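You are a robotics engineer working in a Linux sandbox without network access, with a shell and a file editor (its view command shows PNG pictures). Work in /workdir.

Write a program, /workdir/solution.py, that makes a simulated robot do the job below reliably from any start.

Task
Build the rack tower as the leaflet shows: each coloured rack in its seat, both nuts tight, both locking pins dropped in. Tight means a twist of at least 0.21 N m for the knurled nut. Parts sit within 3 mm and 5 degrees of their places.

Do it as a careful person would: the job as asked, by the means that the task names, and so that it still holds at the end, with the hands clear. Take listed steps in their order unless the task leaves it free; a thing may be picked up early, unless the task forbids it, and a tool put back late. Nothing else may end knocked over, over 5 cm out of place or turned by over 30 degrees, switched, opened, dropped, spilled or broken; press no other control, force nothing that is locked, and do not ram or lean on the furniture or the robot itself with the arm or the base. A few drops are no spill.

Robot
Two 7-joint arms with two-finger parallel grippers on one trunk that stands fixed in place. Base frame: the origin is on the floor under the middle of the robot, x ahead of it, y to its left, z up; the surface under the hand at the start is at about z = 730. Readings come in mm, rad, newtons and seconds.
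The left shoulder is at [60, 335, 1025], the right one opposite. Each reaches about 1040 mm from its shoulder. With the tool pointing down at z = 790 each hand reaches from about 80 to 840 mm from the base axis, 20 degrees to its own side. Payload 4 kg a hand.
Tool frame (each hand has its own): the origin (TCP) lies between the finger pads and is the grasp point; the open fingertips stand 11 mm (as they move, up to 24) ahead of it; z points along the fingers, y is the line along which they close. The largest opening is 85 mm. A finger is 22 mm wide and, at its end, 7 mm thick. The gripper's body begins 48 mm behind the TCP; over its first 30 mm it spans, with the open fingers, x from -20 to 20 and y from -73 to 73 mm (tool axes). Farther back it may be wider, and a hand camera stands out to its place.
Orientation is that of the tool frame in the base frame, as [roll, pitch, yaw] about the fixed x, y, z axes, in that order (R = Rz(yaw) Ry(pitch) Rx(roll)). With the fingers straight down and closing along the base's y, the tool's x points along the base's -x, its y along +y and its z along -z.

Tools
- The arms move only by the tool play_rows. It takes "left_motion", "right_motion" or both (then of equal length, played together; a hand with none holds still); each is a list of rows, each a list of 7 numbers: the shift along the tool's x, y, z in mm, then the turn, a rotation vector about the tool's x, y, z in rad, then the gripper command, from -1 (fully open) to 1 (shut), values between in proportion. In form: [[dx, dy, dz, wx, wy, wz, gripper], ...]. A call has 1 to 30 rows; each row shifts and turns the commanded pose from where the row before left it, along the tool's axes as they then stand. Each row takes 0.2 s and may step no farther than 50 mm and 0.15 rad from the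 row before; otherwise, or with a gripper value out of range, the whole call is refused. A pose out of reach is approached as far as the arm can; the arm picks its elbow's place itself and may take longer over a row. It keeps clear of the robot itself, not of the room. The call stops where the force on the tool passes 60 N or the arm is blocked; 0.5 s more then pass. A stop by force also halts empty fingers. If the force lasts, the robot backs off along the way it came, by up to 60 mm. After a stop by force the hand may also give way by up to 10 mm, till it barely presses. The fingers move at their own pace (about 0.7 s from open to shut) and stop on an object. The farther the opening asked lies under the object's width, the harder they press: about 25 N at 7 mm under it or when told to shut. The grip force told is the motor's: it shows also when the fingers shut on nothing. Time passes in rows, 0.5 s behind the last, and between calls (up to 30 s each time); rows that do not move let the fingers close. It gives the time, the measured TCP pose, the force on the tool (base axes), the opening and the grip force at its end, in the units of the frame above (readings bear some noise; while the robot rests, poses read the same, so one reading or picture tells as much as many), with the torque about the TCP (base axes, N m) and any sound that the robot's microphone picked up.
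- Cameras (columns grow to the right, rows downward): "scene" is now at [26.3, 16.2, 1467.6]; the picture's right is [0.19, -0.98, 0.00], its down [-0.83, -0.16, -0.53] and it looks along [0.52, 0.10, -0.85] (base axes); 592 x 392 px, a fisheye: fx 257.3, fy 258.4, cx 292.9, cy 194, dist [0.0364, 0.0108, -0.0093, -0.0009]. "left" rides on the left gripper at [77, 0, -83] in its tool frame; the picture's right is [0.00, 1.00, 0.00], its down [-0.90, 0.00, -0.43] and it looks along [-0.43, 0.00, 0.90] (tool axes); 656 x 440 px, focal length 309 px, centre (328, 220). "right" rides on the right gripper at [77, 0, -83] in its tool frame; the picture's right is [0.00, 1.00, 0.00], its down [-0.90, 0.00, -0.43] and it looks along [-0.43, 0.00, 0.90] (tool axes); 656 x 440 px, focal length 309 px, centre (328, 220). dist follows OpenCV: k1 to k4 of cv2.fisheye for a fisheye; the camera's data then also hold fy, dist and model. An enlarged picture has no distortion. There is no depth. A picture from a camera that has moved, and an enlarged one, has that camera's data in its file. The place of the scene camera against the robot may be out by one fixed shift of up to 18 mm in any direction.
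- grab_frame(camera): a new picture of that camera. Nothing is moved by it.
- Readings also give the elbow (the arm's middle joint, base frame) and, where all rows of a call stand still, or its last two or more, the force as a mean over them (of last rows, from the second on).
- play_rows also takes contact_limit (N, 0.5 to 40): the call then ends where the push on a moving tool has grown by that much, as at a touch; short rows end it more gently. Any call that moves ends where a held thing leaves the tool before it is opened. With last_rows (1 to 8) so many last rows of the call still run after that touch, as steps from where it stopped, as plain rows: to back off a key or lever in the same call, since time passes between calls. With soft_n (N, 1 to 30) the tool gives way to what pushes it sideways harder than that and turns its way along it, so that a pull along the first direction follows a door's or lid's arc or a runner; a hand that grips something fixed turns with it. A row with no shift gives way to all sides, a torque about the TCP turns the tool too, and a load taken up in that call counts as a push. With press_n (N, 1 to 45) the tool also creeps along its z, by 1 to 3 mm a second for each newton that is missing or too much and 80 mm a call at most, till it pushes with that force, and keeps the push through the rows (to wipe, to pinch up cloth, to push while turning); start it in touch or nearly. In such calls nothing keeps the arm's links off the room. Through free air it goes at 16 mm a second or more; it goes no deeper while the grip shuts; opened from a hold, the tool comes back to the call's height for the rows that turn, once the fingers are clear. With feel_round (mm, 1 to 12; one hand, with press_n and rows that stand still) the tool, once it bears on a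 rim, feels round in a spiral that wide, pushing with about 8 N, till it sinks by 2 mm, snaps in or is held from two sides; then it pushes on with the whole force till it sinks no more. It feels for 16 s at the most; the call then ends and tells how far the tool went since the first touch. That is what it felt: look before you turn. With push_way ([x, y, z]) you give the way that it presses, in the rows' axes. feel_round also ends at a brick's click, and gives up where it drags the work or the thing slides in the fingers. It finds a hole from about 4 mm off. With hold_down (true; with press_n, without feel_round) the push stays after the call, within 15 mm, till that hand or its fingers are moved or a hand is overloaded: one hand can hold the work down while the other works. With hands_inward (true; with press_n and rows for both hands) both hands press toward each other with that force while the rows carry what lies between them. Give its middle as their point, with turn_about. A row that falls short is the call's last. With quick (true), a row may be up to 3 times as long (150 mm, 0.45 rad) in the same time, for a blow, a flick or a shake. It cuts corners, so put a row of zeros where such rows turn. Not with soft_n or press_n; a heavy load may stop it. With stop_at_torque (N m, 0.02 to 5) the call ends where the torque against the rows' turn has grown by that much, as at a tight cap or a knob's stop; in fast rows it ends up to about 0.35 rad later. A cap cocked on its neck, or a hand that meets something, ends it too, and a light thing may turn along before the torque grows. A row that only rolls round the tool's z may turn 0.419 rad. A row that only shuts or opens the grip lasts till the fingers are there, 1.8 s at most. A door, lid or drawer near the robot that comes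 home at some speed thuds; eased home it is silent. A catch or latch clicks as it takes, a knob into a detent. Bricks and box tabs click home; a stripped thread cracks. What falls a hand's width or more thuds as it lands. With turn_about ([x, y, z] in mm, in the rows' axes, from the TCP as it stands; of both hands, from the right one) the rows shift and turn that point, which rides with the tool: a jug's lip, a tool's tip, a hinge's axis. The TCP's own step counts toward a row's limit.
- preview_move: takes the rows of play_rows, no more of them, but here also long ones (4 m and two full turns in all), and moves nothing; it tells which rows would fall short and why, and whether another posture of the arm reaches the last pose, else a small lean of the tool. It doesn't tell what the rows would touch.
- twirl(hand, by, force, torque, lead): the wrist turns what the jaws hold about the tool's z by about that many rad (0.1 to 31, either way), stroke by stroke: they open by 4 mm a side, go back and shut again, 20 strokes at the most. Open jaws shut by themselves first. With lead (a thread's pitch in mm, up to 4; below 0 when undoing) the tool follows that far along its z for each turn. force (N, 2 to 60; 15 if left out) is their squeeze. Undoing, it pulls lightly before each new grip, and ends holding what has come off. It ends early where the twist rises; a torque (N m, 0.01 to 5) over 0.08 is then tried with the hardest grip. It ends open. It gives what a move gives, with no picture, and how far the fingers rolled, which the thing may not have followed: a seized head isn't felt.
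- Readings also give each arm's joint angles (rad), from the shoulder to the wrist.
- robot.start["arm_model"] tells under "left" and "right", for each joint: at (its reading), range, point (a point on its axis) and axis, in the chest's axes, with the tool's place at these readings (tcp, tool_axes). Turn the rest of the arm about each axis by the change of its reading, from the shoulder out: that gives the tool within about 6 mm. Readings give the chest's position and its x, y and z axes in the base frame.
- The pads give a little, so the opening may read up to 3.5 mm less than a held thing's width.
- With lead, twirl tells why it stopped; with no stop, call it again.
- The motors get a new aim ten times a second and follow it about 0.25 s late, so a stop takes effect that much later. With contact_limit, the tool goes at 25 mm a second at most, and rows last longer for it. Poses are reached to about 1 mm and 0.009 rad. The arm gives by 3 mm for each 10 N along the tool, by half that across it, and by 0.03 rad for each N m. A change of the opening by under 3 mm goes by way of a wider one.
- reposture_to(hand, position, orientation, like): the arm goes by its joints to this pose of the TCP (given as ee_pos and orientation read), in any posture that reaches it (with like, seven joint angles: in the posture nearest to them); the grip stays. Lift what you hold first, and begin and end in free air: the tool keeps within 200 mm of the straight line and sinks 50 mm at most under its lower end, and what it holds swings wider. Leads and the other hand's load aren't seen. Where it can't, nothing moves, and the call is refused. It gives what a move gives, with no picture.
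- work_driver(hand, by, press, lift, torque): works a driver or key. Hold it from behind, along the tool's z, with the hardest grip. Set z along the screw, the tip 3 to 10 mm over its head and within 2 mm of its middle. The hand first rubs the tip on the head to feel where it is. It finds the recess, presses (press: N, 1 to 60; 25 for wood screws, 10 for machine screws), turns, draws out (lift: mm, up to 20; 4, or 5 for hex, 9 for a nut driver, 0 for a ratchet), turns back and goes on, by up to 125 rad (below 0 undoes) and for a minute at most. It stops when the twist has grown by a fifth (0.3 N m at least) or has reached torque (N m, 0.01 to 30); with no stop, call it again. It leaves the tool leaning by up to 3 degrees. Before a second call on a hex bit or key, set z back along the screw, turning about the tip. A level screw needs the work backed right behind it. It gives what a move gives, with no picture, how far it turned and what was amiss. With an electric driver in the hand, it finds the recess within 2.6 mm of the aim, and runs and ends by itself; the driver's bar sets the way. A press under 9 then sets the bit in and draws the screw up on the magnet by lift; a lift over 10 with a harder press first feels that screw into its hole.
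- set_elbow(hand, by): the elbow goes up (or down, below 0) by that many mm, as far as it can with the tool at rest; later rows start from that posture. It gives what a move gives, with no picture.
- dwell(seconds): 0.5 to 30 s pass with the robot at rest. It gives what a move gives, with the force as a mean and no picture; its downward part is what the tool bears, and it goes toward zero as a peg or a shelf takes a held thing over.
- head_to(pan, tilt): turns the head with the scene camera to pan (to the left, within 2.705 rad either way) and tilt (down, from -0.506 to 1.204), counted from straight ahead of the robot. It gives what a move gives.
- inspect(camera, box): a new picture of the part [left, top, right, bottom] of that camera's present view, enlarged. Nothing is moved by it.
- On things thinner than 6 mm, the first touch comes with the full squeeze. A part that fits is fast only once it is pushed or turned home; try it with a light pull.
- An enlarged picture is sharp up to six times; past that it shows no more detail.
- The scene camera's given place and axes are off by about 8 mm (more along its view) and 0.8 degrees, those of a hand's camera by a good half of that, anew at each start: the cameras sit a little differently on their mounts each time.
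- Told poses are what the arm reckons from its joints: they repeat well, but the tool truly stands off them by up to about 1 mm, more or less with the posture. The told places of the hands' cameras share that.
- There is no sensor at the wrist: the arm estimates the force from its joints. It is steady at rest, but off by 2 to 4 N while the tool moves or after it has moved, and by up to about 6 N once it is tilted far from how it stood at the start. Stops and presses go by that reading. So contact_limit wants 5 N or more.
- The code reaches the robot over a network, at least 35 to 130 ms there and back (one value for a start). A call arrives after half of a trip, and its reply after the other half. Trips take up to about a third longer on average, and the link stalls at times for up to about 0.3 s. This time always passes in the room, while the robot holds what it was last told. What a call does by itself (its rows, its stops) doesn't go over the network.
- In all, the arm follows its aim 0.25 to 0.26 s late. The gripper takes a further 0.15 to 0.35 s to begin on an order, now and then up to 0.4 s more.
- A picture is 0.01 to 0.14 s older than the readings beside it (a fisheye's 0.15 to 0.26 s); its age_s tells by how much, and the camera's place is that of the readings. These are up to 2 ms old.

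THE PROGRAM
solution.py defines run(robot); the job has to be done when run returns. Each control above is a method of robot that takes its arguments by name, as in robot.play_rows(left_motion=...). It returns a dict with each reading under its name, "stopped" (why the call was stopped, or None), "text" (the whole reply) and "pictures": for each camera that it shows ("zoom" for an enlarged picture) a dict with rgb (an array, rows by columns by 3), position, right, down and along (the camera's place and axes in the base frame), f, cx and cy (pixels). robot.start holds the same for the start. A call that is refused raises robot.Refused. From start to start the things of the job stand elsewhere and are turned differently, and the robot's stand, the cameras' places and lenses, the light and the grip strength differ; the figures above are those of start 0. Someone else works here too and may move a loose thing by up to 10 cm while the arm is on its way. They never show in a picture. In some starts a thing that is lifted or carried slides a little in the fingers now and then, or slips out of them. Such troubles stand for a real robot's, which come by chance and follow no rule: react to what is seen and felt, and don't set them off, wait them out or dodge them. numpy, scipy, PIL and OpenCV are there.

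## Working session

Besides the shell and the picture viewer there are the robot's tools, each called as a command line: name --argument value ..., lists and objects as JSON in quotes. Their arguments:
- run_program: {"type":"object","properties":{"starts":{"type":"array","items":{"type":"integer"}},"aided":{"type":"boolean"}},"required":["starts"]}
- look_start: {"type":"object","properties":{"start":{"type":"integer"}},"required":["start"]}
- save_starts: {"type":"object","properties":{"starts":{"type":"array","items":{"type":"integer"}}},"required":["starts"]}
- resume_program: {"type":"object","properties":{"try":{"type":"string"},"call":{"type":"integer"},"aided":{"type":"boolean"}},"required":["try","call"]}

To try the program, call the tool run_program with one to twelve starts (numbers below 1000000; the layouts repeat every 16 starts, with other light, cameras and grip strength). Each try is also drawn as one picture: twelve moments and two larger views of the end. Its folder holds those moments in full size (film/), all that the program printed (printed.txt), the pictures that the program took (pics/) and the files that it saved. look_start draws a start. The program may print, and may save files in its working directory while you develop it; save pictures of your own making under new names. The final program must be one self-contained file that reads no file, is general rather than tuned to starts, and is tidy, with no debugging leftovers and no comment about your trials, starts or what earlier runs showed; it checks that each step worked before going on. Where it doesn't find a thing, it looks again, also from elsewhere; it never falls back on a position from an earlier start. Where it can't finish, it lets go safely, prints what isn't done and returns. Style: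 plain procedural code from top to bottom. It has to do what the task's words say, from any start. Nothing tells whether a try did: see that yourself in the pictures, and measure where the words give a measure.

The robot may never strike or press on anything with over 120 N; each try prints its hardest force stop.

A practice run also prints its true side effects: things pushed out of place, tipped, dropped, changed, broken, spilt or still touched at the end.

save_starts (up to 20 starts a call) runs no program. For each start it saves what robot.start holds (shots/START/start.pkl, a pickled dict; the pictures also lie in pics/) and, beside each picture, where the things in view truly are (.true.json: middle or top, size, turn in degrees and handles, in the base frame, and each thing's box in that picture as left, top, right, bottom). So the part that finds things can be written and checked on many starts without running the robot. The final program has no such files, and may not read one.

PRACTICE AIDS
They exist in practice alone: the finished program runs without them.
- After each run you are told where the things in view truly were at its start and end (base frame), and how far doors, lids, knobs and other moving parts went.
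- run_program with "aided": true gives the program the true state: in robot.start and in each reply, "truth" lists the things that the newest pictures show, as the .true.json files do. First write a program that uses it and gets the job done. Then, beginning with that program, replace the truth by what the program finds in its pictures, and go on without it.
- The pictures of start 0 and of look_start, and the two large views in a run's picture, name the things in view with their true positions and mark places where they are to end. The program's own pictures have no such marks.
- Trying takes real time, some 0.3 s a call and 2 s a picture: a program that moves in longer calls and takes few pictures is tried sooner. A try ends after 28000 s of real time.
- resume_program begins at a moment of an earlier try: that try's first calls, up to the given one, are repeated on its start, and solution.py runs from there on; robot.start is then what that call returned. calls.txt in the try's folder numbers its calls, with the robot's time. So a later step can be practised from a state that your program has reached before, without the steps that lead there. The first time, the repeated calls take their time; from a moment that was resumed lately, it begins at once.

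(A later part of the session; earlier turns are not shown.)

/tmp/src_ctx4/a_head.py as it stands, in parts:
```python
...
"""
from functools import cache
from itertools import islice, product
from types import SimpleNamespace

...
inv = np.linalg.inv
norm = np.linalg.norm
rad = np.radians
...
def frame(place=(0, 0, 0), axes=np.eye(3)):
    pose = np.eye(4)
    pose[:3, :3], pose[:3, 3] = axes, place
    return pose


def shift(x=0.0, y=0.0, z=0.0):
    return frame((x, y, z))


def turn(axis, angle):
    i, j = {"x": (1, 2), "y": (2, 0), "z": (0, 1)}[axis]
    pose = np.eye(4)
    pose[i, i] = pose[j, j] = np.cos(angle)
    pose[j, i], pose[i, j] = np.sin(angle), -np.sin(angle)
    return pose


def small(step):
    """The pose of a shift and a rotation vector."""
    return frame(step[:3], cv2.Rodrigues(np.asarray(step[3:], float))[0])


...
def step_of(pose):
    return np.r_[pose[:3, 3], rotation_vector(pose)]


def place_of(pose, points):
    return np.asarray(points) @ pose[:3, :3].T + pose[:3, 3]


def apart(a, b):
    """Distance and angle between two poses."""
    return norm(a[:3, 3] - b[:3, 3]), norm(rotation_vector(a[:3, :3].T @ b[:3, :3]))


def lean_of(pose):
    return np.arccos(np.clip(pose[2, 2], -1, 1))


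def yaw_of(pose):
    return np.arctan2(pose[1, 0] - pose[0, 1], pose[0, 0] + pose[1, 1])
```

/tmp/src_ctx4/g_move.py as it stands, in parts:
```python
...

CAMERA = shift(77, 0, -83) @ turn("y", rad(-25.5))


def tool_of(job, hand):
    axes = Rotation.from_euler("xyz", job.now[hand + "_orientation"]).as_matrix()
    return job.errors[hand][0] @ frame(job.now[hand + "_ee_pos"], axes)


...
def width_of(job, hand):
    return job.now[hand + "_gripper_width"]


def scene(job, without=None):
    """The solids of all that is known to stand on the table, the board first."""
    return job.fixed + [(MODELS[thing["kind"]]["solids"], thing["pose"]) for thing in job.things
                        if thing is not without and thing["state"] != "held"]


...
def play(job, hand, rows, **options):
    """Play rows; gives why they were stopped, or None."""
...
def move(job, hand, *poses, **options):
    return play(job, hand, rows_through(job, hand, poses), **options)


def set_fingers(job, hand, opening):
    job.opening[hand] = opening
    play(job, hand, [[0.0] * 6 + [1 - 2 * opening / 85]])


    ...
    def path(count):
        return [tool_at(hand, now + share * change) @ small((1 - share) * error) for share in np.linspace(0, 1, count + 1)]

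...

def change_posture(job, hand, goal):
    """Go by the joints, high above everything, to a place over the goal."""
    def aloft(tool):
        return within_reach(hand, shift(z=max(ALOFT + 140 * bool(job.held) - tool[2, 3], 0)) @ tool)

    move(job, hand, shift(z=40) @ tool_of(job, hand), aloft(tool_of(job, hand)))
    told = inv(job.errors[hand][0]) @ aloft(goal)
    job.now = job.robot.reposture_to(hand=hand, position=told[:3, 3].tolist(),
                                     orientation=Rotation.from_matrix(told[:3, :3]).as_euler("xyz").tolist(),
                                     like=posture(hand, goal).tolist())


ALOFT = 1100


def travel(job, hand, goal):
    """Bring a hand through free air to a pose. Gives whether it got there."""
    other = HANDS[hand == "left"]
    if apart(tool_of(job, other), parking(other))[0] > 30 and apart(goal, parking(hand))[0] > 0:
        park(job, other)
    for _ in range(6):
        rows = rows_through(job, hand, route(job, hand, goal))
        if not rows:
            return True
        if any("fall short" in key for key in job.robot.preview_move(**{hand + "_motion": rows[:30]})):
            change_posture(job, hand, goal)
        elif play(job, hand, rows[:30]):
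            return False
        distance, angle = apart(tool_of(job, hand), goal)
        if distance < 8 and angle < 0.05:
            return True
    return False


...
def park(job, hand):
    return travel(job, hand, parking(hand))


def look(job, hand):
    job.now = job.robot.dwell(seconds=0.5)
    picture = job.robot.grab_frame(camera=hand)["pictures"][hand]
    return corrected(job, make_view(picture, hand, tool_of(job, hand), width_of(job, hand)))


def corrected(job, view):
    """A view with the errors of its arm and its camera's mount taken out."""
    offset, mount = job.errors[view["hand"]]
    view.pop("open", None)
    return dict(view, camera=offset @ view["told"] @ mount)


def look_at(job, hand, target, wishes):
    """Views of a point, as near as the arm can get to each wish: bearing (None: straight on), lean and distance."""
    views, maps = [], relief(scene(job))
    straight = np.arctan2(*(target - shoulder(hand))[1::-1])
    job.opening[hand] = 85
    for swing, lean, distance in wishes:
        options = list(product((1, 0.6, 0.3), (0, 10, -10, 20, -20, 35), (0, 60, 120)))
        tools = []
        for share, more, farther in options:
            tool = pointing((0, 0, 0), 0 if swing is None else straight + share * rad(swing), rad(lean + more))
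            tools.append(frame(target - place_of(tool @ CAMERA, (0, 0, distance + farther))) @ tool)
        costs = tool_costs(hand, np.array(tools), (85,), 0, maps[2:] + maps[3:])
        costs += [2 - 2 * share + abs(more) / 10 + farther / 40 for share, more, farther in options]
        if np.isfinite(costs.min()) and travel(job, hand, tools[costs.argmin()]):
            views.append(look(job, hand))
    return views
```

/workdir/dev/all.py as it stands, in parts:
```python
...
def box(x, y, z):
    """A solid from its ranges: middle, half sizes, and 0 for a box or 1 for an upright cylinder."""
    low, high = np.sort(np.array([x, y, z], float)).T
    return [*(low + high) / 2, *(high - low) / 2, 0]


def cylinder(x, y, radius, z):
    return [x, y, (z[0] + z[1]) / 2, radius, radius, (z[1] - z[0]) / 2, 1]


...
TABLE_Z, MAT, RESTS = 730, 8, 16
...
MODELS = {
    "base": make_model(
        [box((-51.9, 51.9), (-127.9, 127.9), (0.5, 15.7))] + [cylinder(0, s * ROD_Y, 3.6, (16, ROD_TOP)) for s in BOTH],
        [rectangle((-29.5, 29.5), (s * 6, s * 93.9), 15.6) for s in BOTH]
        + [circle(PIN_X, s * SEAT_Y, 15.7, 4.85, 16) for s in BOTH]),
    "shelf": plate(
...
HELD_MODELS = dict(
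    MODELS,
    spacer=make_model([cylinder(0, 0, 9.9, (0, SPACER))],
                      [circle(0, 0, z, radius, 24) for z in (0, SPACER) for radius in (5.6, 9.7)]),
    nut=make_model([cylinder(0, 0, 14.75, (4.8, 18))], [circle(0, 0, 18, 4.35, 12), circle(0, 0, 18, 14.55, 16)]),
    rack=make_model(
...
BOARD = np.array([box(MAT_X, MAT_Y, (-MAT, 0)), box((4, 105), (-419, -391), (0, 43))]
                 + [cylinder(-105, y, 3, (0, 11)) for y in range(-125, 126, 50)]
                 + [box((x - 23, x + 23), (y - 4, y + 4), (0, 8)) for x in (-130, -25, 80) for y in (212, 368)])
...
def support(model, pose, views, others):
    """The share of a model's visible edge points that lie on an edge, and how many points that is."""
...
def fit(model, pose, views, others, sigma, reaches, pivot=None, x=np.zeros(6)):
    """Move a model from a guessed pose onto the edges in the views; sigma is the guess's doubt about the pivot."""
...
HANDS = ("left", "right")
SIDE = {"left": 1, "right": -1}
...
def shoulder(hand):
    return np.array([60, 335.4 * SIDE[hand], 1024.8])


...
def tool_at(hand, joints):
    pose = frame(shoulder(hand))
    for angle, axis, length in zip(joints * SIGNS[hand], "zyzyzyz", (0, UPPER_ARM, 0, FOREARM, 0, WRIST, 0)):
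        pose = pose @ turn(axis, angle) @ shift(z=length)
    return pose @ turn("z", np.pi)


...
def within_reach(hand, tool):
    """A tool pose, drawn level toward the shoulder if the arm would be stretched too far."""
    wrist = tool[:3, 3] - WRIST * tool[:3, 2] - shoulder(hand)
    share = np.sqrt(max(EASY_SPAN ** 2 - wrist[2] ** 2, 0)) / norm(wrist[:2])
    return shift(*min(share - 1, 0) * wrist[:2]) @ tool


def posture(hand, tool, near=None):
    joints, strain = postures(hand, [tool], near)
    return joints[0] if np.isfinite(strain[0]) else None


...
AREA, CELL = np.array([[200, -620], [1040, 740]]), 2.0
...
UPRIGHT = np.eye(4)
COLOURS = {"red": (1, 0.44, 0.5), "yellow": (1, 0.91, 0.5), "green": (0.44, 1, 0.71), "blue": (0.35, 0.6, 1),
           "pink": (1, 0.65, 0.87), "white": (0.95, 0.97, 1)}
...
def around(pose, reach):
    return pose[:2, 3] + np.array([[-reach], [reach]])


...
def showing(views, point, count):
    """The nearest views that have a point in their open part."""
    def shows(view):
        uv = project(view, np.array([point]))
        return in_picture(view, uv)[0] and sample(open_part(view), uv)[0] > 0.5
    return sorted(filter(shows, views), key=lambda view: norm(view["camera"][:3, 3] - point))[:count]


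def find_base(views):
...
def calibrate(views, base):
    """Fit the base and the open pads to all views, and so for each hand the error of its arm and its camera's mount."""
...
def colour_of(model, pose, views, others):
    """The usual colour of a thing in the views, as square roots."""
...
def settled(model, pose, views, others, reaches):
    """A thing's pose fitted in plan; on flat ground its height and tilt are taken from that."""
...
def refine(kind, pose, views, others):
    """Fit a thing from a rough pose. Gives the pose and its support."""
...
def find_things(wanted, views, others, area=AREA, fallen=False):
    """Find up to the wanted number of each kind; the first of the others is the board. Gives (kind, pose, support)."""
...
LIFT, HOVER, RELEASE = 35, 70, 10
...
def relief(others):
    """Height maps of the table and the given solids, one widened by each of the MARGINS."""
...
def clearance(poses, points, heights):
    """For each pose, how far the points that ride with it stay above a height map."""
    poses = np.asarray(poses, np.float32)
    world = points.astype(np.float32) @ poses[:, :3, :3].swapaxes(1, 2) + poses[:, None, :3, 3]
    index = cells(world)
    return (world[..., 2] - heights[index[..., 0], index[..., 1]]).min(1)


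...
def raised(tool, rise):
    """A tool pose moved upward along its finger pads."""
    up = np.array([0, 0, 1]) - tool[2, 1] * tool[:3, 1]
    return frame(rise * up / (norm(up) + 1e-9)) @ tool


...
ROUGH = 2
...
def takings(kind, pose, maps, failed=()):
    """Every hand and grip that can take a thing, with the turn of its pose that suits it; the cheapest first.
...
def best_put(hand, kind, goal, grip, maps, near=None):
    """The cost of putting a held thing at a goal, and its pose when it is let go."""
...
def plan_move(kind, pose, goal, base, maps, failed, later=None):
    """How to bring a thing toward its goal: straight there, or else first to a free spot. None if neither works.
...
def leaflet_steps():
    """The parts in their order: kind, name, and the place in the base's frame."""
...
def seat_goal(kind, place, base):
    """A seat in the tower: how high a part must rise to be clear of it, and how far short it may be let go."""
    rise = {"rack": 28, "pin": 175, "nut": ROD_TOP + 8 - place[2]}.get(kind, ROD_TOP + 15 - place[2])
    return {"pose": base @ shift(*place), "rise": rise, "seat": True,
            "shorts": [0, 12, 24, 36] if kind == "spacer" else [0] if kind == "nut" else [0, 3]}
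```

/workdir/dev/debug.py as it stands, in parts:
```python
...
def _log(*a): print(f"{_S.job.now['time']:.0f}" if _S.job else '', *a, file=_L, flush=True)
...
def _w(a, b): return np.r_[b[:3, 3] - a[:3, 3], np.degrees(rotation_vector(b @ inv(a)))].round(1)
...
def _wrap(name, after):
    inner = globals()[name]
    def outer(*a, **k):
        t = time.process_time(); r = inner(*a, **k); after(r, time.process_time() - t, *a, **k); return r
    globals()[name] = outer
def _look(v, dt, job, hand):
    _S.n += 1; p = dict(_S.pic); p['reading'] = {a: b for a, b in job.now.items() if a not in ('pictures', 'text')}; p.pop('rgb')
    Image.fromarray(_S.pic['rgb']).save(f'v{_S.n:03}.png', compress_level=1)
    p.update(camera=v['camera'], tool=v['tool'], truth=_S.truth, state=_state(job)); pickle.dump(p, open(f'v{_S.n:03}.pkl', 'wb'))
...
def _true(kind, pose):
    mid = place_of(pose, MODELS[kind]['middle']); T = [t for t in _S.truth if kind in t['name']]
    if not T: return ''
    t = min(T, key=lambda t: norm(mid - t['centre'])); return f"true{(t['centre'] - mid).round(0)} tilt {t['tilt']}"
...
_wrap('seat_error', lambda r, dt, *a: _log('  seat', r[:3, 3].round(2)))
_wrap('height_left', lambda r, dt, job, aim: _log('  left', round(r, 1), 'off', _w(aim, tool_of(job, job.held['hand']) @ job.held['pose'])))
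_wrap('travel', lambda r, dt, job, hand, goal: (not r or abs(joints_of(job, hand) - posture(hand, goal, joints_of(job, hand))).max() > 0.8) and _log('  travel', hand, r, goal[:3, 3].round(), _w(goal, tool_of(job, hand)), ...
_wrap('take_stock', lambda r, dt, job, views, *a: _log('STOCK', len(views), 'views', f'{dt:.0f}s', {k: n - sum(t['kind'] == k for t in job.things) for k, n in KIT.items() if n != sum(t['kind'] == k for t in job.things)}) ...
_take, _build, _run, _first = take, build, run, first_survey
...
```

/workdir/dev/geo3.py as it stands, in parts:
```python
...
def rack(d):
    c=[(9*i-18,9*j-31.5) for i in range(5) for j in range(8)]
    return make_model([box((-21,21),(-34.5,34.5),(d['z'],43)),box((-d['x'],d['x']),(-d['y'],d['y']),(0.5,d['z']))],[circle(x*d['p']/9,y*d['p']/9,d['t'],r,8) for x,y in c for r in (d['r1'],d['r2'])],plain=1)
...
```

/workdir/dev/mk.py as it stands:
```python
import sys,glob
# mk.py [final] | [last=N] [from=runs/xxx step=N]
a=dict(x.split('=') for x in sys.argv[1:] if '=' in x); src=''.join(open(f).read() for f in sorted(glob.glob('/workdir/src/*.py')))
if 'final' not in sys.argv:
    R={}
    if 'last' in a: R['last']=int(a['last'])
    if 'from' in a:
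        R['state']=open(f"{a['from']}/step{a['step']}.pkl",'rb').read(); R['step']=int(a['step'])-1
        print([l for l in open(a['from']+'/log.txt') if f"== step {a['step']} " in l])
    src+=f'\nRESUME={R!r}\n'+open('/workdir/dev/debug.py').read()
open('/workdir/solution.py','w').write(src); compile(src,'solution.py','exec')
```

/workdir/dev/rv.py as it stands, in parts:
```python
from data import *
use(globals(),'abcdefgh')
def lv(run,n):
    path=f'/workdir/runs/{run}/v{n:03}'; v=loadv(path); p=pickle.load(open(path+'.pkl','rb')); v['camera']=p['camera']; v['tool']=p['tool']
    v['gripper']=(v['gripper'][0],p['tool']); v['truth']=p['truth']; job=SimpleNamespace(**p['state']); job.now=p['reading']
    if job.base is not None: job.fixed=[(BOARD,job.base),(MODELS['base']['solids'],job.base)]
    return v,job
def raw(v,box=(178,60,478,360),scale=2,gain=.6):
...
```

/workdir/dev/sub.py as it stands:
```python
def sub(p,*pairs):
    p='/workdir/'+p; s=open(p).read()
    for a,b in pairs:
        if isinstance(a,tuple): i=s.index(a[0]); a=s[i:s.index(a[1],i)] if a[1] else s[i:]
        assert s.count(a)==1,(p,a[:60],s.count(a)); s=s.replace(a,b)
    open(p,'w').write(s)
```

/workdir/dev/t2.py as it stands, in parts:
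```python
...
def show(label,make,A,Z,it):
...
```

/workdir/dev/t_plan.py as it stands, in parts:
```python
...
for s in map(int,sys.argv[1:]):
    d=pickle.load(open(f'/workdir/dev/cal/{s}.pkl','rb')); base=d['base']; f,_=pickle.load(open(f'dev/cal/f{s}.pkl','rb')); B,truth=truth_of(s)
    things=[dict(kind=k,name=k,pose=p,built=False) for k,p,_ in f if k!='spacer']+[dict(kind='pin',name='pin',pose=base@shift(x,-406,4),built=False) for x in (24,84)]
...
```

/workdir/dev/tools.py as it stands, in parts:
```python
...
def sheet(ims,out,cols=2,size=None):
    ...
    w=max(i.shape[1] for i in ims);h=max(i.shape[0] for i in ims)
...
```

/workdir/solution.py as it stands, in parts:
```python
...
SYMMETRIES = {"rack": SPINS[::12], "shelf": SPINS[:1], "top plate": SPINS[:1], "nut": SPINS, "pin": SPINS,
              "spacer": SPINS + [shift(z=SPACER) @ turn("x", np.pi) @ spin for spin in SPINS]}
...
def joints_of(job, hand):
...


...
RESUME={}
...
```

```bash
cd /workdir; cat > /tmp/e2.py <<'E'
import sys; sys.path.insert(0,'/workdir/dev')
from sub import sub
sub('src/g_move.py',
 ('CAMERA = shift(77, 0, -83) @ turn("y", rad(-25.5))\n','CAMERA = shift(77, 0, -83) @ turn("y", rad(-25.5))\nALOFT = 1100\n'),
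 (('def change_posture','def travel'),'''def change_posture(job, hand, goal):
    """Go by the joints, high above everything, into the posture that a goal needs."""
    height = ALOFT + 140 * bool(job.held and job.held["thing"]["kind"] == "pin")
    tool = tool_of(job, hand)
    move(job, hand, shift(z=40) @ tool, within_reach(hand, shift(z=max(height - tool[2, 3], 40)) @ tool))
    joints = posture(hand, goal)
    while tool_at(hand, joints)[2, 3] < height and abs(joints[3]) > 0.3:
        joints[[1, 3]] -= 0.03 * np.sign(joints[[1, 3]])
    high = tool_at(hand, joints)
    if min(high[2, 3], tool_of(job, hand)[2, 3]) > height - 60:
        with suppress(job.robot.Refused):
            job.now = job.robot.reposture_to(hand=hand, position=high[:3, 3].tolist(), like=joints.tolist(),
                                             orientation=Rotation.from_matrix(high[:3, :3]).as_euler("xyz").tolist())


'''),
 ('''    """Views of a point, as near as the arm can get to each wish: bearing (None: straight on), lean and distance."""''',
  '''    """Views of a point, as near as the arm can get to each wish: swing (None: along x), lean and distance."""'''))
sub('src/a_head.py',('from functools import cache\nfrom itertools import islice, product\n','from contextlib import suppress\nfrom functools import cache\nfrom itertools import product\n'))
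E
python3 /tmp/e2.py
cat > src/h_job.py <<'E'
# ------------------------------------------------------------------ keeping stock

KIT = {"leaflet": 1, "shelf": 2, "top plate": 1, "rack": 6, "spacer": 6, "nut": 2, "pin": 2}
HOLDER = [shift(x, -406, 4) for x in (24, 84)]
UNKNOWN = (np.array([box((420, 1200), (-700, 800), (TABLE_Z, 935))]), UPRIGHT)


def middle_of(thing):
    return place_of(thing["pose"], MODELS[thing["kind"]]["middle"])


def loose(job):
    return [thing for thing in job.things if thing["state"] == "loose" and thing["kind"] != "leaflet"]


def missing(job):
    counts = {kind: count - sum(thing["kind"] == kind for thing in job.things) for kind, count in KIT.items()}
    return {kind: count for kind, count in counts.items() if count > 0}


def forget(job, thing):
    job.things = [other for other in job.things if other is not thing]


def take_stock(job, views, area=AREA, fallen=False):
    """Forget the loose things in an area that the views don't bear out, and look there for all that are missing."""
    for thing in loose(job):
        middle = middle_of(thing)
        if ((area[0] + 30 < middle[:2]) & (middle[:2] < area[1] - 30)).all():
            share, count = support(MODELS[thing["kind"]], thing["pose"], showing(views, middle, 3), scene(job, thing))
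            if count > 40 and share < 0.35:
                forget(job, thing)
    for slot in job.base @ np.array(HOLDER):
        if "pin" in missing(job) and all(apart(thing["pose"], slot)[0] > 20 for thing in job.things):
            pose, share = refine("pin", slot, views, scene(job))
            if share > 0.45:
                job.things.append({"kind": "pin", "name": "pin", "pose": pose, "state": "loose", "support": share})
    found = [{"kind": kind, "name": kind, "pose": pose, "state": "loose", "support": share, "fallen": fallen}
             for kind, pose, share in find_things(missing(job), views, scene(job), area, fallen)]
    racks = [thing for thing in found if thing["kind"] == "rack"]
    names = [name for name in COLOURS if all(thing["name"] != name + " rack" for thing in job.things)]
    if racks:
        tones = [colour_of(MODELS["rack"], rack["pose"], showing(views, middle_of(rack), 6), scene(job)) for rack in racks]
        gaps = np.array([[norm(tone / tone.max() - COLOURS[name]) for name in names] for tone in tones])
        for row, column in zip(*linear_sum_assignment(gaps)):
            racks[row]["name"] = names[column] + " rack"
    job.things += found


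def sweep(job, hand, wish=(None, 24, 410)):
    """Views of one hand's half of the table."""
    spots = ((350, 130), (560, 130), (770, 130), (770, 420), (560, 420), (350, 420))
    return [view for x, y in spots for view in look_at(job, hand, np.array([x, 50 + SIDE[hand] * y, TABLE_Z]), [wish])]


def look_around(job, hand, place, fallen=False):
    """Take stock anew near a place."""
    target = np.r_[place[:2], TABLE_Z + 20]
    views = look_at(job, hand, target, [(0, 25, 330), (60, 5, 330), (-60, 5, 330), (0, 45, 330)])
    take_stock(job, views, around(frame(target), 190), fallen)


def look_everywhere(job):
    """Take stock anew of the whole table, from other sides each time, and then of what may lie on the tower."""
    job.searches += 1
    swing, lean = ((0, 35), (60, 10), (-60, 10))[job.searches % 3]
    views = [view for hand in HANDS for view in sweep(job, hand, (swing * SIDE[hand], lean, 380))]
    take_stock(job, views)
    if missing(job):
        take_stock(job, views, around(job.base, 190), fallen=True)


def nearest_hand(place):
    return min(HANDS, key=lambda hand: norm(place - shoulder(hand)))


def first_survey(job):
    """Find the base, measure the cameras against it and take stock. Gives whether that worked."""
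    views, base = [], None
    for count, hand in enumerate(HANDS * 2):
        views += sweep(job, hand, (None, 24 + 12 * (count > 1), 410))
        base = find_base(views) if base is None else base
        if base is not None:
            views += look_at(job, hand, place_of(base, (0, 0, 50)), [
                (90 * SIDE[hand], 10, 330), (0, 50, 330), (0, 0, 350), (-90 * SIDE[hand], 10, 330)])
            measured = calibrate(views, base) if count else None
            if measured:
                job.base, job.errors = measured
                job.fixed = [(BOARD, job.base), (MODELS["base"]["solids"], job.base)]
                take_stock(job, [corrected(job, view) for view in views])
                return True
    return False


def clear_doubts(job):
    """Look again at the things that showed poorly, and for those that didn't show."""
    for thing in loose(job):
        if thing["support"] < (0.65 if MODELS[thing["kind"]]["paint"] == "dark" else 0.5):
            forget(job, thing)
            look_around(job, nearest_hand(middle_of(thing)), middle_of(thing))
    for _ in range(2):
        if missing(job):
            look_everywhere(job)


def sighting(job, thing, guesses, views):
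    """The pose near one of the guesses that the views support best, and its support."""
    model, others = MODELS[thing["kind"]], scene(job, thing)
    fits = [fit(model, guess, views, others, (2, 2, 3, 0.03, 0.03, 0.03), (4, 3, 2, 1.5, 1)) for guess in guesses]
    return max(((pose, support(model, pose, views, others)[0]) for pose in fits), key=lambda entry: entry[1])


def find_fallen(job, hand, thing, place):
    """Look for a thing that is not where it should be: near a place with either hand, then all over."""
    forget(job, thing)
    for each in (hand, HANDS[hand == "left"]):
        if thing["kind"] in missing(job):
            look_around(job, each, place, fallen=True)
    if thing["kind"] in missing(job):
        look_everywhere(job)


# ------------------------------------------------------------------ taking

def holding(job):
    return width_of(job, job.held["hand"]) > 0.6 * job.held["grip"]["width"]


def held_pose(job):
    return tool_of(job, job.held["hand"]) @ job.held["pose"]


def track(job, thing, view):
    """A loose thing's pose as a close view shows it, and its support."""
    model, others = MODELS[thing["kind"]], scene(job, thing)
    pose = settled(model, thing["pose"], [view], others, (6, 4, 3, 2, 1.5, 1))
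    if thing["kind"] in ("spacer", "nut", "pin"):
        pose = pose @ turn("z", -yaw_of(inv(thing["pose"]) @ pose))
    return pose, support(model, pose, [view], others)[0]


def let_go(job, rise):
    """Open the fingers a little and draw them up and away."""
    hand = job.held["hand"]
    set_fingers(job, hand, min(max(job.held["grip"]["width"], width_of(job, hand)) + RELEASE, 85))
    job.held["thing"].update(pose=held_pose(job), state="loose")
    job.held = None
    tool = tool_of(job, hand)
    move(job, hand, shift(z=25) @ tool, within_reach(hand, shift(z=max(rise, 50)) @ tool))


def take(job, thing, plan):
    """Look closely at a thing, grip it and lift it clear. Gives whether the hand has closed on it."""
    hand, grip, kind = plan["hand"], plan["grip"], thing["kind"]
    thing["pose"], tool = plan["pose"], plan["pose"] @ grip["pose"]
    doubts = sum(norm(failed[:3, 3] - tool[:3, 3]) < 40 for _, failed in job.failed)
    job.failed.append((hand, tool))
    job.opening[hand] = grip["opening"]
    if not travel(job, hand, within_reach(hand, raised(tool, HOVER))):
        return False
    pose, share = track(job, thing, look(job, hand))
    if share > max(0.5 - 0.08 * doubts, 0.3):
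        distance, angle = apart(pose, thing["pose"])
        thing["pose"], tool = pose, pose @ grip["pose"]
        if distance > 6 or angle > 0.15:
            job.failed.pop()
            return False
        move(job, hand, raised(tool, LIFT), tool, contact_limit=12)
        if apart(tool_of(job, hand), tool)[0] < 3:
            set_fingers(job, hand, 0)
            width, taken = width_of(job, hand), tool_of(job, hand)
            if -5 < width - grip["width"] < (12 if grip["cost"] >= ROUGH else 2.5) and width > 2:
                lift = max(LIFT, 15 - clearance([pose], MODELS[kind]["skin"], relief(scene(job, thing))[0])[0])
                job.held = {"thing": thing, "hand": hand, "grip": grip, "width": width, "taken": taken, "lift": lift,
                            "pose": small(step_of(inv(taken) @ tool) * (1, 0, 1, 0, 1, 0)) @ inv(grip["pose"])}
                thing["state"] = "held"
                move(job, hand, shift(z=lift) @ taken)
                return True
            set_fingers(job, hand, grip["opening"])
        move(job, hand, raised(tool_of(job, hand), HOVER))
    forget(job, thing)
    look_around(job, hand, middle_of(thing), thing.get("fallen", False))
    return False


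def in_hand(job, view):
    """The pose of the held thing in the tool frame, and its support. A slide has to show, the more so the odder it is."""
    kind, tool = job.held["thing"]["kind"], view["tool"]
    model, before = HELD_MODELS[kind], tool @ job.held["pose"]
    up = raised(tool, 1)[:3, 3] - tool[:3, 3]
    pads = frame(place_of(tool, (0, 0, 14)), np.column_stack([np.cross(tool[:3, 1], up), tool[:3, 1], up]))
    tilts = (0,) if kind in ("pin", "nut") else (0, -0.06, 0.06)

    def fitted(across, down, tilt):
        start = pads @ small((across, 0, -down, 0, tilt, 0)) @ inv(pads) @ before
        sigma = (0.3, 0.1, 0.3, 0.005 if kind == "pin" else 0.002, 0.006 if len(tilts) > 1 else 1e-4, 0.002)
        pose = fit(model, start, [view], [], sigma, (3, 2, 1.5, 1, 1), pads)
        x, _, z, _, angle, _ = step_of(inv(pads) @ pose @ inv(before) @ pads)
        share = support(model, pose, [view], [])[0]
        return share - 0.025 * abs(x) - 0.006 * abs(z) - 0.03 * max(z, 0) - abs(angle), inv(tool) @ pose, share

    best = fitted(0, 0, 0)
    for starts, enough in ((product((0, -2.5, 2.5), (0, 3.5, 7, 11), tilts), 0.75),
                           (product((0, -6, 6), (0, 7, 14, 19), [k * tilt for k in (1, 3, 5) for tilt in tilts]), 0.45)):
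        if best[2] < enough:
            slid = max((fitted(*start) for start in set(starts)), key=lambda entry: entry[0])
            best = slid if slid[0] > best[0] + 0.03 else best
    return best[1:]


# ------------------------------------------------------------------ putting

# How far short of its seat a part may stop and still be on its way in.
SLACK = {"spacer": 15, "rack": 12, "shelf": 12, "top plate": 12, "nut": 11, "pin": 20}
# The tip of a held pin hardly shows its offset toward the camera, so after a miss these offsets are tried in turn.
PIN_OFFSETS = (0, 2, -2, 4, -4, 6.5, -6.5, 9, -9, 0)


def seat_error(job, goal, view):
    """The shift that brings a goal onto its seat as a view shows the plate or the base that has it."""
    kind = job.held["thing"]["kind"]
    plates = [thing for thing in job.things if thing["state"] == "built" and thing["kind"] in ("shelf", "top plate")]
    carrier = plates[-1] if plates and kind in ("rack", "pin") else None
    model, guess, meant = ((MODELS[carrier["kind"]], carrier["pose"], carrier["goal"]["pose"]) if carrier else
                           (MODELS["base"], job.base, job.base))
    others = [entry for entry in scene(job) if entry[1] is not guess or entry[0] is not model["solids"]]
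    others.append((MODELS[kind]["solids"], held_pose(job)))
    pose = fit(model, guess, [view], others, (0.25, 0.25, 0.05, 1e-4, 1e-4, 1e-3 if carrier else 1e-4), (2, 1.5, 1))
    seat = place_of(pose @ inv(meant), goal["pose"][:3, 3])
    return shift(*(seat - goal["pose"][:3, 3])[:2])


def line_up(job, goal):
    """Hold the thing over its goal, checked by the camera. Gives the pose that it is to be let go in, or None."""
    held = job.held
    hand, kind = held["hand"], held["thing"]["kind"]
    middle, maps, error = MODELS[kind]["middle"], relief(scene(job)), UPRIGHT
    for looks in range(6):
        grip = dict(held["grip"], pose=inv(held["pose"]))
        cost, aim = best_put(hand, kind, goal, grip, maps, tool_of(job, hand))
        slipping = held["grip"]["cost"] < ROUGH and width_of(job, hand) < held["width"] - 3
        if slipping or not holding(job) or not np.isfinite(cost):
            return None
        aim = error @ aim
        above = shift(z=goal["rise"] + (place_of(goal["pose"], middle) - place_of(aim, middle))[2]) @ aim @ grip["pose"]
        distance, angle = apart(tool_of(job, hand), above)
        if move(job, hand, above) if distance < 12 and angle < 0.15 else not travel(job, hand, above):
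            return None
        if looks and distance < 3 and angle < 0.04:
            return aim
        view = look(job, hand)
        held["pose"] = in_hand(job, view)[0]
        if goal["seat"]:
            error = seat_error(job, goal, view)
    return None


def height_left(job, aim):
    """How far the held thing still is above its aim."""
    middle = MODELS[job.held["thing"]["kind"]]["middle"]
    return (place_of(held_pose(job), middle) - place_of(aim, middle))[2]


def lower(job, aim):
    """Lower the held thing to its aim, or till it touches; on a rod's end it feels for its way."""
    hand, kind = job.held["hand"], job.held["thing"]["kind"]
    move(job, hand, shift(z=-2) @ aim @ inv(job.held["pose"]), contact_limit=10)
    if holding(job) and height_left(job, aim) > SLACK[kind] and kind not in ("pin", "rack"):
        play(job, hand, [[0.0] * 6 + [1]] * 2, press_n=12, feel_round=4, push_way=(-tool_of(job, hand)[2, :3]).tolist())
        if holding(job) and height_left(job, aim) > SLACK[kind]:
            move(job, hand, shift(z=-2 - height_left(job, aim)) @ tool_of(job, hand), contact_limit=10)
    return height_left(job, aim)


def screw_down(job, aim):
    """Turn the held nut down its rod. Gives whether it got tight on the plate; if not, it is turned off again."""
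    hand = job.held["hand"]
    for _ in range(6):
        if height_left(job, aim) > -2.5:
            job.now = job.robot.twirl(hand=hand, by=min(31, 5 * (height_left(job, aim) + 3)), lead=1.25, torque=0.32)
            if job.now["stopped"]:
                break
    if "twist" in str(job.now["stopped"]) and height_left(job, aim) < 3.5:
        return True
    for _ in range(5):
        if width_of(job, hand) > job.held["width"] + 3 and height_left(job, aim) < SLACK["nut"]:
            job.now = job.robot.twirl(hand=hand, by=-31, lead=-1.25)
    set_fingers(job, hand, 0)
    return False


def put(job, goal):
    """Bring the held thing onto its goal, and let go of it there. Gives whether it got that far."""
    hand, kind = job.held["hand"], job.held["thing"]["kind"]
    for attempt in range(len(PIN_OFFSETS) - 1 if kind == "pin" and goal["seat"] else 4):
        aim = line_up(job, goal)
        if aim is None:
            return False
        above = tool_of(job, hand)
        left = lower(job, aim)
        if not holding(job):
            return False
        if left < (3 if kind == "rack" and not attempt else SLACK[kind]):
            if kind != "nut" or not goal["seat"] or screw_down(job, aim):
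                let_go(job, 0 if kind == "pin" else above[2, 3] - tool_of(job, hand)[2, 3])
                return True
        if move(job, hand, above):
            return False
        if kind == "pin":
            job.held["pose"] = turn("y", (PIN_OFFSETS[attempt + 1] - PIN_OFFSETS[attempt]) / 170) @ job.held["pose"]
    return False


def put_back(job):
    """Set the held thing down where it was taken from."""
    hand, taken = job.held["hand"], job.held["taken"]
    for _ in range(2):
        if holding(job) and not travel(job, hand, shift(z=job.held["lift"] + 10) @ taken):
            move(job, hand, shift(z=30) @ tool_of(job, hand))
    if holding(job):
        tool = tool_of(job, hand)
        move(job, hand, shift(z=taken[2, 3] - tool[2, 3]) @ tool, contact_limit=10)
    if holding(job):
        let_go(job, HOVER)


def check_seat(job, hand, thing, goal, slipped):
    """See whether a thing that has left the hand over its seat sits in it; if not, find out where it is."""
    model, others = MODELS[thing["kind"]], scene(job, thing)
    target = place_of(goal["pose"], model["middle"] * (1, 1, 1.8 if thing["kind"] == "pin" else 1))
    views, place = [look(job, hand)], middle_of(thing)
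    for wishes in ([], [(0, 35, 240), (50, 15, 240)]):
        views += look_at(job, hand, target, wishes)
        pose = fit(model, goal["pose"], views, others, (1, 1, 0.1, 0.002, 0.002, 0.01), (4, 3, 2, 1.5, 1))
        share = support(model, pose, views, others)[0]
        if share > 0.6 and not slipped and (place - place_of(goal["pose"], model["middle"]))[2] < 3:
            break
    else:
        higher, better = sighting(job, thing, [shift(z=z) @ goal["pose"] for z in np.arange(0, goal["rise"], 6)], views)
        off = norm(place_of(higher, model["middle"]) - place_of(goal["pose"], model["middle"]))
        if better > 0.5 and (better > share + 0.1 and (off > 3 or lean_of(higher) > 0.06) or slipped and thing["kind"] == "nut"):
            thing.update(pose=higher, fallen=True)
            return
        if share < 0.45:
            find_fallen(job, hand, thing, place)
            if slipped or thing["kind"] not in missing(job):
                return
            job.things.append(thing)
    thing.update(pose=pose, goal=goal, state="built")


def carry(job, thing, plan):
    """Try once to bring a thing to the goal of a plan. It ends with an empty hand."""
    hand, goal = plan["hand"], plan["goal"]
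    if not take(job, thing, plan):
        return
    if put(job, goal):
        job.failed.pop()
        if goal["seat"]:
            check_seat(job, hand, thing, goal, False)
        return
    put_back(job)
    if job.held:
        thing.update(pose=held_pose(job), state="loose")
        job.held = None
        if goal["seat"] and norm((thing["pose"] - goal["pose"])[:2, 3]) < 25:
            move(job, hand, within_reach(hand, shift(z=40) @ tool_of(job, hand)))
            check_seat(job, hand, thing, goal, True)
        else:
            find_fallen(job, hand, thing, middle_of(thing))


# ------------------------------------------------------------------ the job

def plan_for(job, thing, goal, later=None):
    """A plan that brings a thing toward its goal; with later, to a spot that is clear of those solids too."""
    others = scene(job, thing)
    return plan_move(thing["kind"], thing["pose"], goal, job.base, relief(others), job.failed,
                     later and relief(others + later))


def make_room(job):
    """Move the parts that the tower would put out of reach before their turn comes."""
    steps = leaflet_steps()
    tower = [(MODELS[kind]["solids"], job.base @ shift(*place)) for kind, _, place in steps]
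    last = {name: index for index, (_, name, _) in enumerate(steps)}
    for thing in loose(job):
        index = last[thing["name"]]
        later = relief(job.fixed + tower[:index])
        if any(other is thing for other in job.things) and not takings(thing["kind"], thing["pose"], later):
            plan = plan_for(job, thing, seat_goal(thing["kind"], steps[index][2], job.base), tower[:index])
            if plan:
                carry(job, thing, plan)


def free_up(job, thing):
    """Move a loose neighbour that keeps the hands from a thing. Gives whether there was one."""
    def gap(other):
        return norm(middle_of(other) - middle_of(thing))

    for other in sorted((other for other in loose(job) if other is not thing and gap(other) < 220), key=gap):
        kind, place = next(step[::2] for step in leaflet_steps()[::-1] if step[1] == other["name"])
        without = [entry for entry in scene(job, thing) if entry[1] is not other["pose"]]
        if takings(thing["kind"], thing["pose"], relief(without)):
            room = (np.array([cylinder(*middle_of(thing)[:2], 90, (TABLE_Z, TABLE_Z + 30))]), UPRIGHT)
            plan = plan_for(job, other, seat_goal(kind, place, job.base), [room])
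            if plan:
                carry(job, other, plan)
                return True
    return False


def build(job, kind, name, place):
    """Bring a part to its seat, by way of a free spot if need be. Gives whether it is seen to sit there."""
    goal, searches = seat_goal(kind, place, job.base), job.searches
    for _ in range(14):
        things = [thing for thing in loose(job) if thing["name"] == name]
        plans = [(plan, thing) for thing in things for plan in [plan_for(job, thing, goal)] if plan]
        if plans:
            plan, thing = min(plans, key=lambda entry: entry[0]["cost"] - 10 * entry[1].get("fallen", False))
            carry(job, thing, plan)
        elif not any(free_up(job, thing) for thing in things):
            if job.searches > searches + 2:
                return False
            for thing in things:
                forget(job, thing)
                look_around(job, nearest_hand(middle_of(thing)), middle_of(thing))
            look_everywhere(job)
        if any(thing.get("goal") is goal for thing in job.things):
            return True
    return False


def run(robot):
    job = SimpleNamespace(robot=robot, now=robot.start, errors=dict.fromkeys(HANDS, (UPRIGHT, UPRIGHT)),
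                          opening=dict.fromkeys(HANDS, 85), base=None, fixed=[UNKNOWN], things=[], held=None,
                          failed=[], searches=0)
    steps = leaflet_steps()
    try:
        if first_survey(job):
            clear_doubts(job)
            make_room(job)
            while steps and build(job, *steps[0]):
                steps.pop(0)
    except robot.Refused as refusal:
        print("The robot refused a move:", refusal)
    with suppress(robot.Refused):
        if job.held:
            put_back(job)
        for hand in HANDS:
            park(job, hand)
    print("Not done: " + ", ".join(name for _, name, _ in steps) if steps else "The tower is built.")

E
```

```text
(no output)
```

```bash
cd /workdir; cat > /tmp/e3.py <<'E'
import sys; sys.path.insert(0,'/workdir/dev')
from sub import sub
sub('src/h_job.py',
 ('''def lower(job, aim):
    """Lower the held thing to its aim, or till it touches; on a rod's end it feels for its way."""
''','''def lower(job, aim, feel):
    """Lower the held thing to its aim, or till it touches; with feel it seeks its way from there. Gives what is left."""
'''),
 ('> SLACK[kind] and kind not in ("pin", "rack"):','> SLACK[kind] and feel:'),
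 ('left = lower(job, aim)','left = lower(job, aim, goal["seat"] and kind not in ("pin", "rack"))'),
 (('def check_seat','# ------------------------------------------------------------------ the job'),'''def check_seat(job, hand, thing, goal, slipped):
    """Find out where a thing is that has left the hand over its seat."""
    model, others, left = MODELS[thing["kind"]], scene(job, thing), thing["pose"]
    target = place_of(goal["pose"], model["middle"] * (1, 1, 1.8 if thing["kind"] == "pin" else 1))
    views, felt = [look(job, hand)], not slipped and sits(thing, goal)
    for wishes in ([], [(0, 35, 240), (50, 15, 240)]):
        views += look_at(job, hand, target, wishes)
        thing["pose"] = fit(model, goal["pose"], views, others, (1, 1, 0.1, 0.002, 0.002, 0.01), (4, 3, 2, 1.5, 1))
        share = support(model, thing["pose"], views, others)[0]
        if felt and share > 0.6:
            return
    higher, better = sighting(job, thing, [shift(z=z) @ goal["pose"] for z in np.arange(0, goal["rise"], 6)], views)
    if better > max(0.5, share + 0.1):
        thing.update(pose=higher, fallen=True)
    elif share < 0.45:
        find_fallen(job, hand, thing, left[:3, 3])
        if not slipped and thing["kind"] in missing(job):
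            job.things.append(thing)


def carry(job, thing, plan):
    """Try once to bring a thing to the goal of a plan. It ends with an empty hand."""
    hand, goal = plan["hand"], plan["goal"]
    if not take(job, thing, plan):
        return
    if put(job, goal):
        job.failed.pop()
        if goal["seat"] and thing["kind"] != "nut":
            check_seat(job, hand, thing, goal, False)
        else:
            thing.update(pose=goal["pose"], tight=goal["seat"])
        return
    put_back(job)
    if job.held:
        thing.update(pose=held_pose(job), state="loose")
        job.held = None
        move(job, hand, within_reach(hand, shift(z=40) @ tool_of(job, hand)))
        if goal["seat"] and norm((middle_of(thing) - goal["pose"][:3, 3])[:2]) < 25:
            check_seat(job, hand, thing, goal, True)
        else:
            find_fallen(job, hand, thing, middle_of(thing))


'''),
 ('def check_seat','''def sits(thing, goal):
    """Whether a thing is in a seat, as closely as the pictures tell."""
    off = middle_of(thing) - middle_of(dict(thing, pose=goal["pose"]))
    return (norm(off[:2]) < 4.5 and off[2] < 3
            and min(apart(thing["pose"], goal["pose"] @ same)[1] for same in SYMMETRIES[thing["kind"]]) < 0.14)


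def check_seat'''),
 ('''        later = relief(job.fixed + tower[:index])
''','''        later = relief(scene(job, thing) + tower[:index])
'''),
 ('''        if any(thing.get("goal") is goal for thing in job.things):
            return True
''','''        for thing in loose(job):
            if thing["name"] == name and sits(thing, goal) and (kind != "nut" or thing.get("tight")):
                thing.update(state="built", goal=goal)
                return True
'''))
sub('dev/debug.py',
 (("_wrap('height_left'","_wrap('travel'"),"""_wrap('lower', lambda r, dt, job, aim, feel: _log('  left', round(r, 1), 'off', _w(aim, held_pose(job))))
_wrap('sighting', lambda r, dt, job, thing, guesses, views: _log(f' v{_S.n} sighting', _w(guesses[0], r[0]), f'sup {r[1]:.2f} vs {support(MODELS[thing["kind"]], thing["pose"], views, scene(job, thing))[0]:.2f}', _true(thing['kind'], r[0])))
_wrap('check_seat', lambda r, dt, job, hand, thing, goal, slipped: _log(f' v{_S.n} seat check', slipped, _w(goal['pose'], thing['pose']), f'sup {support(MODELS[thing["kind"]], thing["pose"], [_S.view], scene(job, thing))[0]:.2f}', _true(thing['kind'], goal['pose'])))
_wrap('put_back', lambda r, dt, job: _log('PUT BACK, still held:', bool(job.held)))
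_wrap('change_posture', lambda r, dt, job, hand, goal: _log('CHANGE POSTURE', hand, joints_of(job, hand), posture(hand, goal)))
_wrap('free_up', lambda r, dt, job, thing: _log('FREE UP', thing['name'], r))
_wrap('screw_down', lambda r, dt, job, aim: _log('  screwed', r, round(height_left(job, aim), 1)))
_wrap('line_up', lambda r, dt, job, goal: r is None and _log('LINE UP failed, w', width_of(job, job.held['hand'])))
"""),
 ("lambda r, dt, job, views, *a: _log('STOCK', len(views), 'views', f'{dt:.0f}s', {k: n - sum(t['kind'] == k for t in job.things) for k, n in KIT.items() if n != sum(t['kind'] == k for t in job.things)}))",
  "lambda r, dt, job, views, *a, **k: (_log(f'STOCK v{_S.n}', len(views), 'views', f'{dt:.0f}s', missing(job), *[f\"{t['name']}{middle_of(t).round()}/{np.degrees(lean_of(t['pose'])):.0f}/{t['support']:.2f}\" for t in job.things if 'seen' not in t and (len(views) < 20 or t['support'] < 0.65)]), [t.update(seen=1) for t in job.things]))"),
 ("    _S.n += 1; p = dict","    _S.view = v; _S.n += 1; p = dict"),
 ("def run(robot):\n    try:","""if RESUME.get('inject'): exec(RESUME['inject'])
def run(robot):
    try:"""))
sub('dev/mk.py',("    if 'from' in a:","    if 'inject' in a: R['inject']=open(a['inject']).read()\n    if 'from' in a:"))
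E
python3 /tmp/e3.py; python3 dev/mk.py final && python3 -m pyflakes solution.py 2>&1 | head; python3 dev/mk.py; grep -n "left the tool" runs/012_*/log.txt | cut -c1-120; grep -n -A12 "left the tool" runs/012_start10/log.txt | cut -c1-160 | tail -40
```

```text
python3.13: No module named pyflakes
runs/012_start0/log.txt:166:582   #394 play_rows {} F [0.  1.9 0.3] w 0.0 stopped in row 8 (left hand): the held thing l
runs/012_start0/log.txt:215:717   #488 play_rows {} F [-2.4  4.3  0.1] w 0.0 stopped in row 17 (right hand): the held th
runs/012_start10/log.txt:217:1080   #464 play_rows {} F [-0.5  1.5  4.2] w 0.0 stopped in row 9 (right hand): the held t
runs/012_start14/log.txt:42:243   #153 play_rows {} F [ 1.8 -1.2 -1.4] w 0.0 stopped in row 28 (left hand): the held thi
217:1080   #464 play_rows {} F [-0.5  1.5  4.2] w 0.0 stopped in row 9 (right hand): the held thing left the tool; the commanded pose is now the measured one
218-1083   travel right False [ 576.   82. 1106.] [ 118.9 -215.3  -58.6    1.     2.4    3.7] [ 0.45  0.64  0.13  1.01  0.12  1.17 -0.59]
219-1097 STOCK 3 views 4s {'pin': 1}
220-1097 take pin [ 645. -375.  742.] right cost 0.2 lean [ -0. -24.  -0.] seat
221-1105  v87 track pin [ 645. -375.  742.] [-0.  -1.8 -0.  -0.2 -0.  -0.5] sup 0.53 true[-0.  2.  0.] tilt 1
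222-1105   #481 play_rows {'contact_limit': 12} F [-0.9  0.3 -0.2] w 35.3 
223-1112   took True w 16.1
224-1117  v88 in_hand [-1.  -0.1 -0.   0.6 -0.6  0.3] sup 0.69 0.5s true[ 0.  1. -0.] tilt 1
225-1117   seat [ 0.26 -0.62  0.  ]
226-1121  v89 in_hand [-0.   0.1 -0.  -0.  -0.1 -0. ] sup 0.73 0.0s true[ 0.  0. -0.] tilt 0
227-1121   seat [ 0.17 -0.59  0.  ]
228-1122   #493 play_rows {'contact_limit': 10} F [-0.8  1.2  7.1] w 15.7 
229-1129   left 0.3 off [-0.6  2.   0.3  0.3  0.   0. ]
```

```bash
cd /workdir; sed -n 230,260p runs/012_start10/log.txt | cut -c1-150; cat > dev/t_lp.py <<'E'
from rv import *
run='012_start10'
def ld(ns):
    out=[lv(run,n) for n in ns]; return [v for v,_ in out],out[-1][1]
views,job=ld(range(84,87))
print([ (t['name'],t['centre'],t['tilt'],t['yaw']) for v in views for t in v['truth'] if 'pin' in t['name']])
for fallen in (False,True):
    t0=time.time(); f=find_things({'pin':1},views,scene(job),around(shift(690,-140),190),fallen); print([(k,place_of(p,MODELS[k]['middle']).round(),round(s,2)) for k,p,s in f],time.time()-t0)
sheet([v['rgb'].astype('u1') for v in views],'view/a.png',2)
E
python3 dev/t_lp.py
```

```text
1133  v90 track pin [582.  80. 746.] [-0.4  0.3  0.   0.  -0.   0. ] sup 0.50 true[0. 1. 0.] tilt 0
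1133 == step 19 call 497 ('pin', 'pin', (-38, -50, 8))
1186 STOCK 12 views 10s {'pin': 1}
1223   travel left True [ 324.  470. 1033.] [-0.8 -1.  -0.3  0.1 -0.2  0.2] [-2.58  0.45 -2.2   2.17  0.26  0.86  0.27]
1226   travel left True [ 330.  520. 1120.] [-0.2  0.1  0.4  0.1 -0.3  0.1] [-1.72  0.17 -1.28  1.56  0.16  1.53  0.08]
1251 STOCK 12 views 10s {}
1285   travel left True [ 324.  470. 1033.] [ 0.1 -0.4  0.1 -0.   0.1 -0. ] [-2.56  0.45 -2.19  2.16  0.28  0.87  0.25]
1289   travel left True [ 330.  520. 1120.] [ 0.   1.   0.1 -0.3 -0.2 -0. ] [-1.73  0.19 -1.31  1.55  0.18  1.54  0.07]
1292   travel right True [ 324.  -80. 1033.] [-0.   0.2 -0.6 -0.4 -0.2  0.1] [ 0.12  0.04 -0.97  1.98  0.5   1.   -1.32]
1311 STOCK 12 views 2s {}
1339   travel left True [ 324.  470. 1033.] [-0.1  0.7  0.3  0.1 -0.  -0.2] [-2.55  0.46 -2.18  2.16  0.28  0.87  0.26]
1343   travel left True [ 330.  520. 1120.] [ 0.1  0.7  0.2  0.1  0.  -0. ] [-1.72  0.2  -1.33  1.55  0.19  1.54  0.05]
1347   travel right True [ 324.  -80. 1033.] [-0.8  0.4  1.1 -0.   0.1 -0.1] [-0.07  0.06 -1.17  1.97  0.51  1.01 -1.34]
1367   travel right True [ 324. -370. 1033.] [ 0.4 -0.7  0.6  0.   0.2  0.1] [-2.09  0.59 -2.41  2.25  0.61  1.01 -0.58]
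1368 STOCK 12 views 2s {}
1396   travel left True [ 324.  470. 1033.] [-0.4 -0.4  0.   0.   0.1  0. ] [-2.57  0.45 -2.19  2.17  0.27  0.86  0.26]
1399   travel left True [ 330.  520. 1120.] [ 0.   0.4  0.4 -0.2 -0.1  0.1] [-1.71  0.18 -1.29  1.55  0.17  1.54  0.07]
1403   travel right True [ 324.  -80. 1033.] [ 1.3 -0.8 -0.3 -0.3 -0.  -0.2] [-0.18  0.12 -1.33  1.97  0.58  1.04 -1.41]
1423   travel right True [ 324. -370. 1033.] [-0.1 -0.2 -0.9  0.3  0.1  0. ] [-2.03  0.62 -2.4   2.26  0.65  1.04 -0.64]
1424 STOCK 12 views 2s {}
1454   travel left True [ 324.  470. 1033.] [-0.3 -0.8  0.3  0.2 -0.   0.1] [-2.56  0.45 -2.2   2.17  0.28  0.86  0.24]
1457   travel left True [ 330.  520. 1120.] [ 0.  -0.2  0.1  0.1 -0.1 -0.1] [-1.75  0.21 -1.35  1.56  0.2   1.54  0.04]
1460   travel right True [ 324.  -80. 1033.] [-0.5 -0.2 -0.   0.  -0.1 -0.1] [-0.2   0.1  -1.34  1.97  0.57  1.03 -1.4 ]
1478   travel right True [ 324. -370. 1033.] [-0.6 -0.4  0.4  0.1 -0.3 -0. ] [-2.04  0.62 -2.41  2.26  0.66  1.04 -0.64]
1480 STOCK 12 views 2s {}
1480 END cpu 146 calls 809 views 162
[('pink half rack', [621.0, -20.0, 872.0], 0, -90.0), ('locking pin', [644.0, -376.0, 831.0], 1, -90.0), ('pink half rack', [621.0, -20.0, 872.0], 0, -90.0), ('locking pin', [644.0, -376.0, 831.0], 1, -90.0), ('locking pin', [739.0, -208.0, 740.0], 92, 155.0), ('pink half rack', [621.0, -20.0, 872.0], 0, -90.0), ('locking pin', [644.0, -376.0, 831.0], 1, -90.0)]
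[('pin', array([ 738., -209.,  739.]), np.float64(0.77))] 3.636364221572876
[('pin', array([ 738., -209.,  739.]), np.float64(0.77))] 26.728556156158447
```

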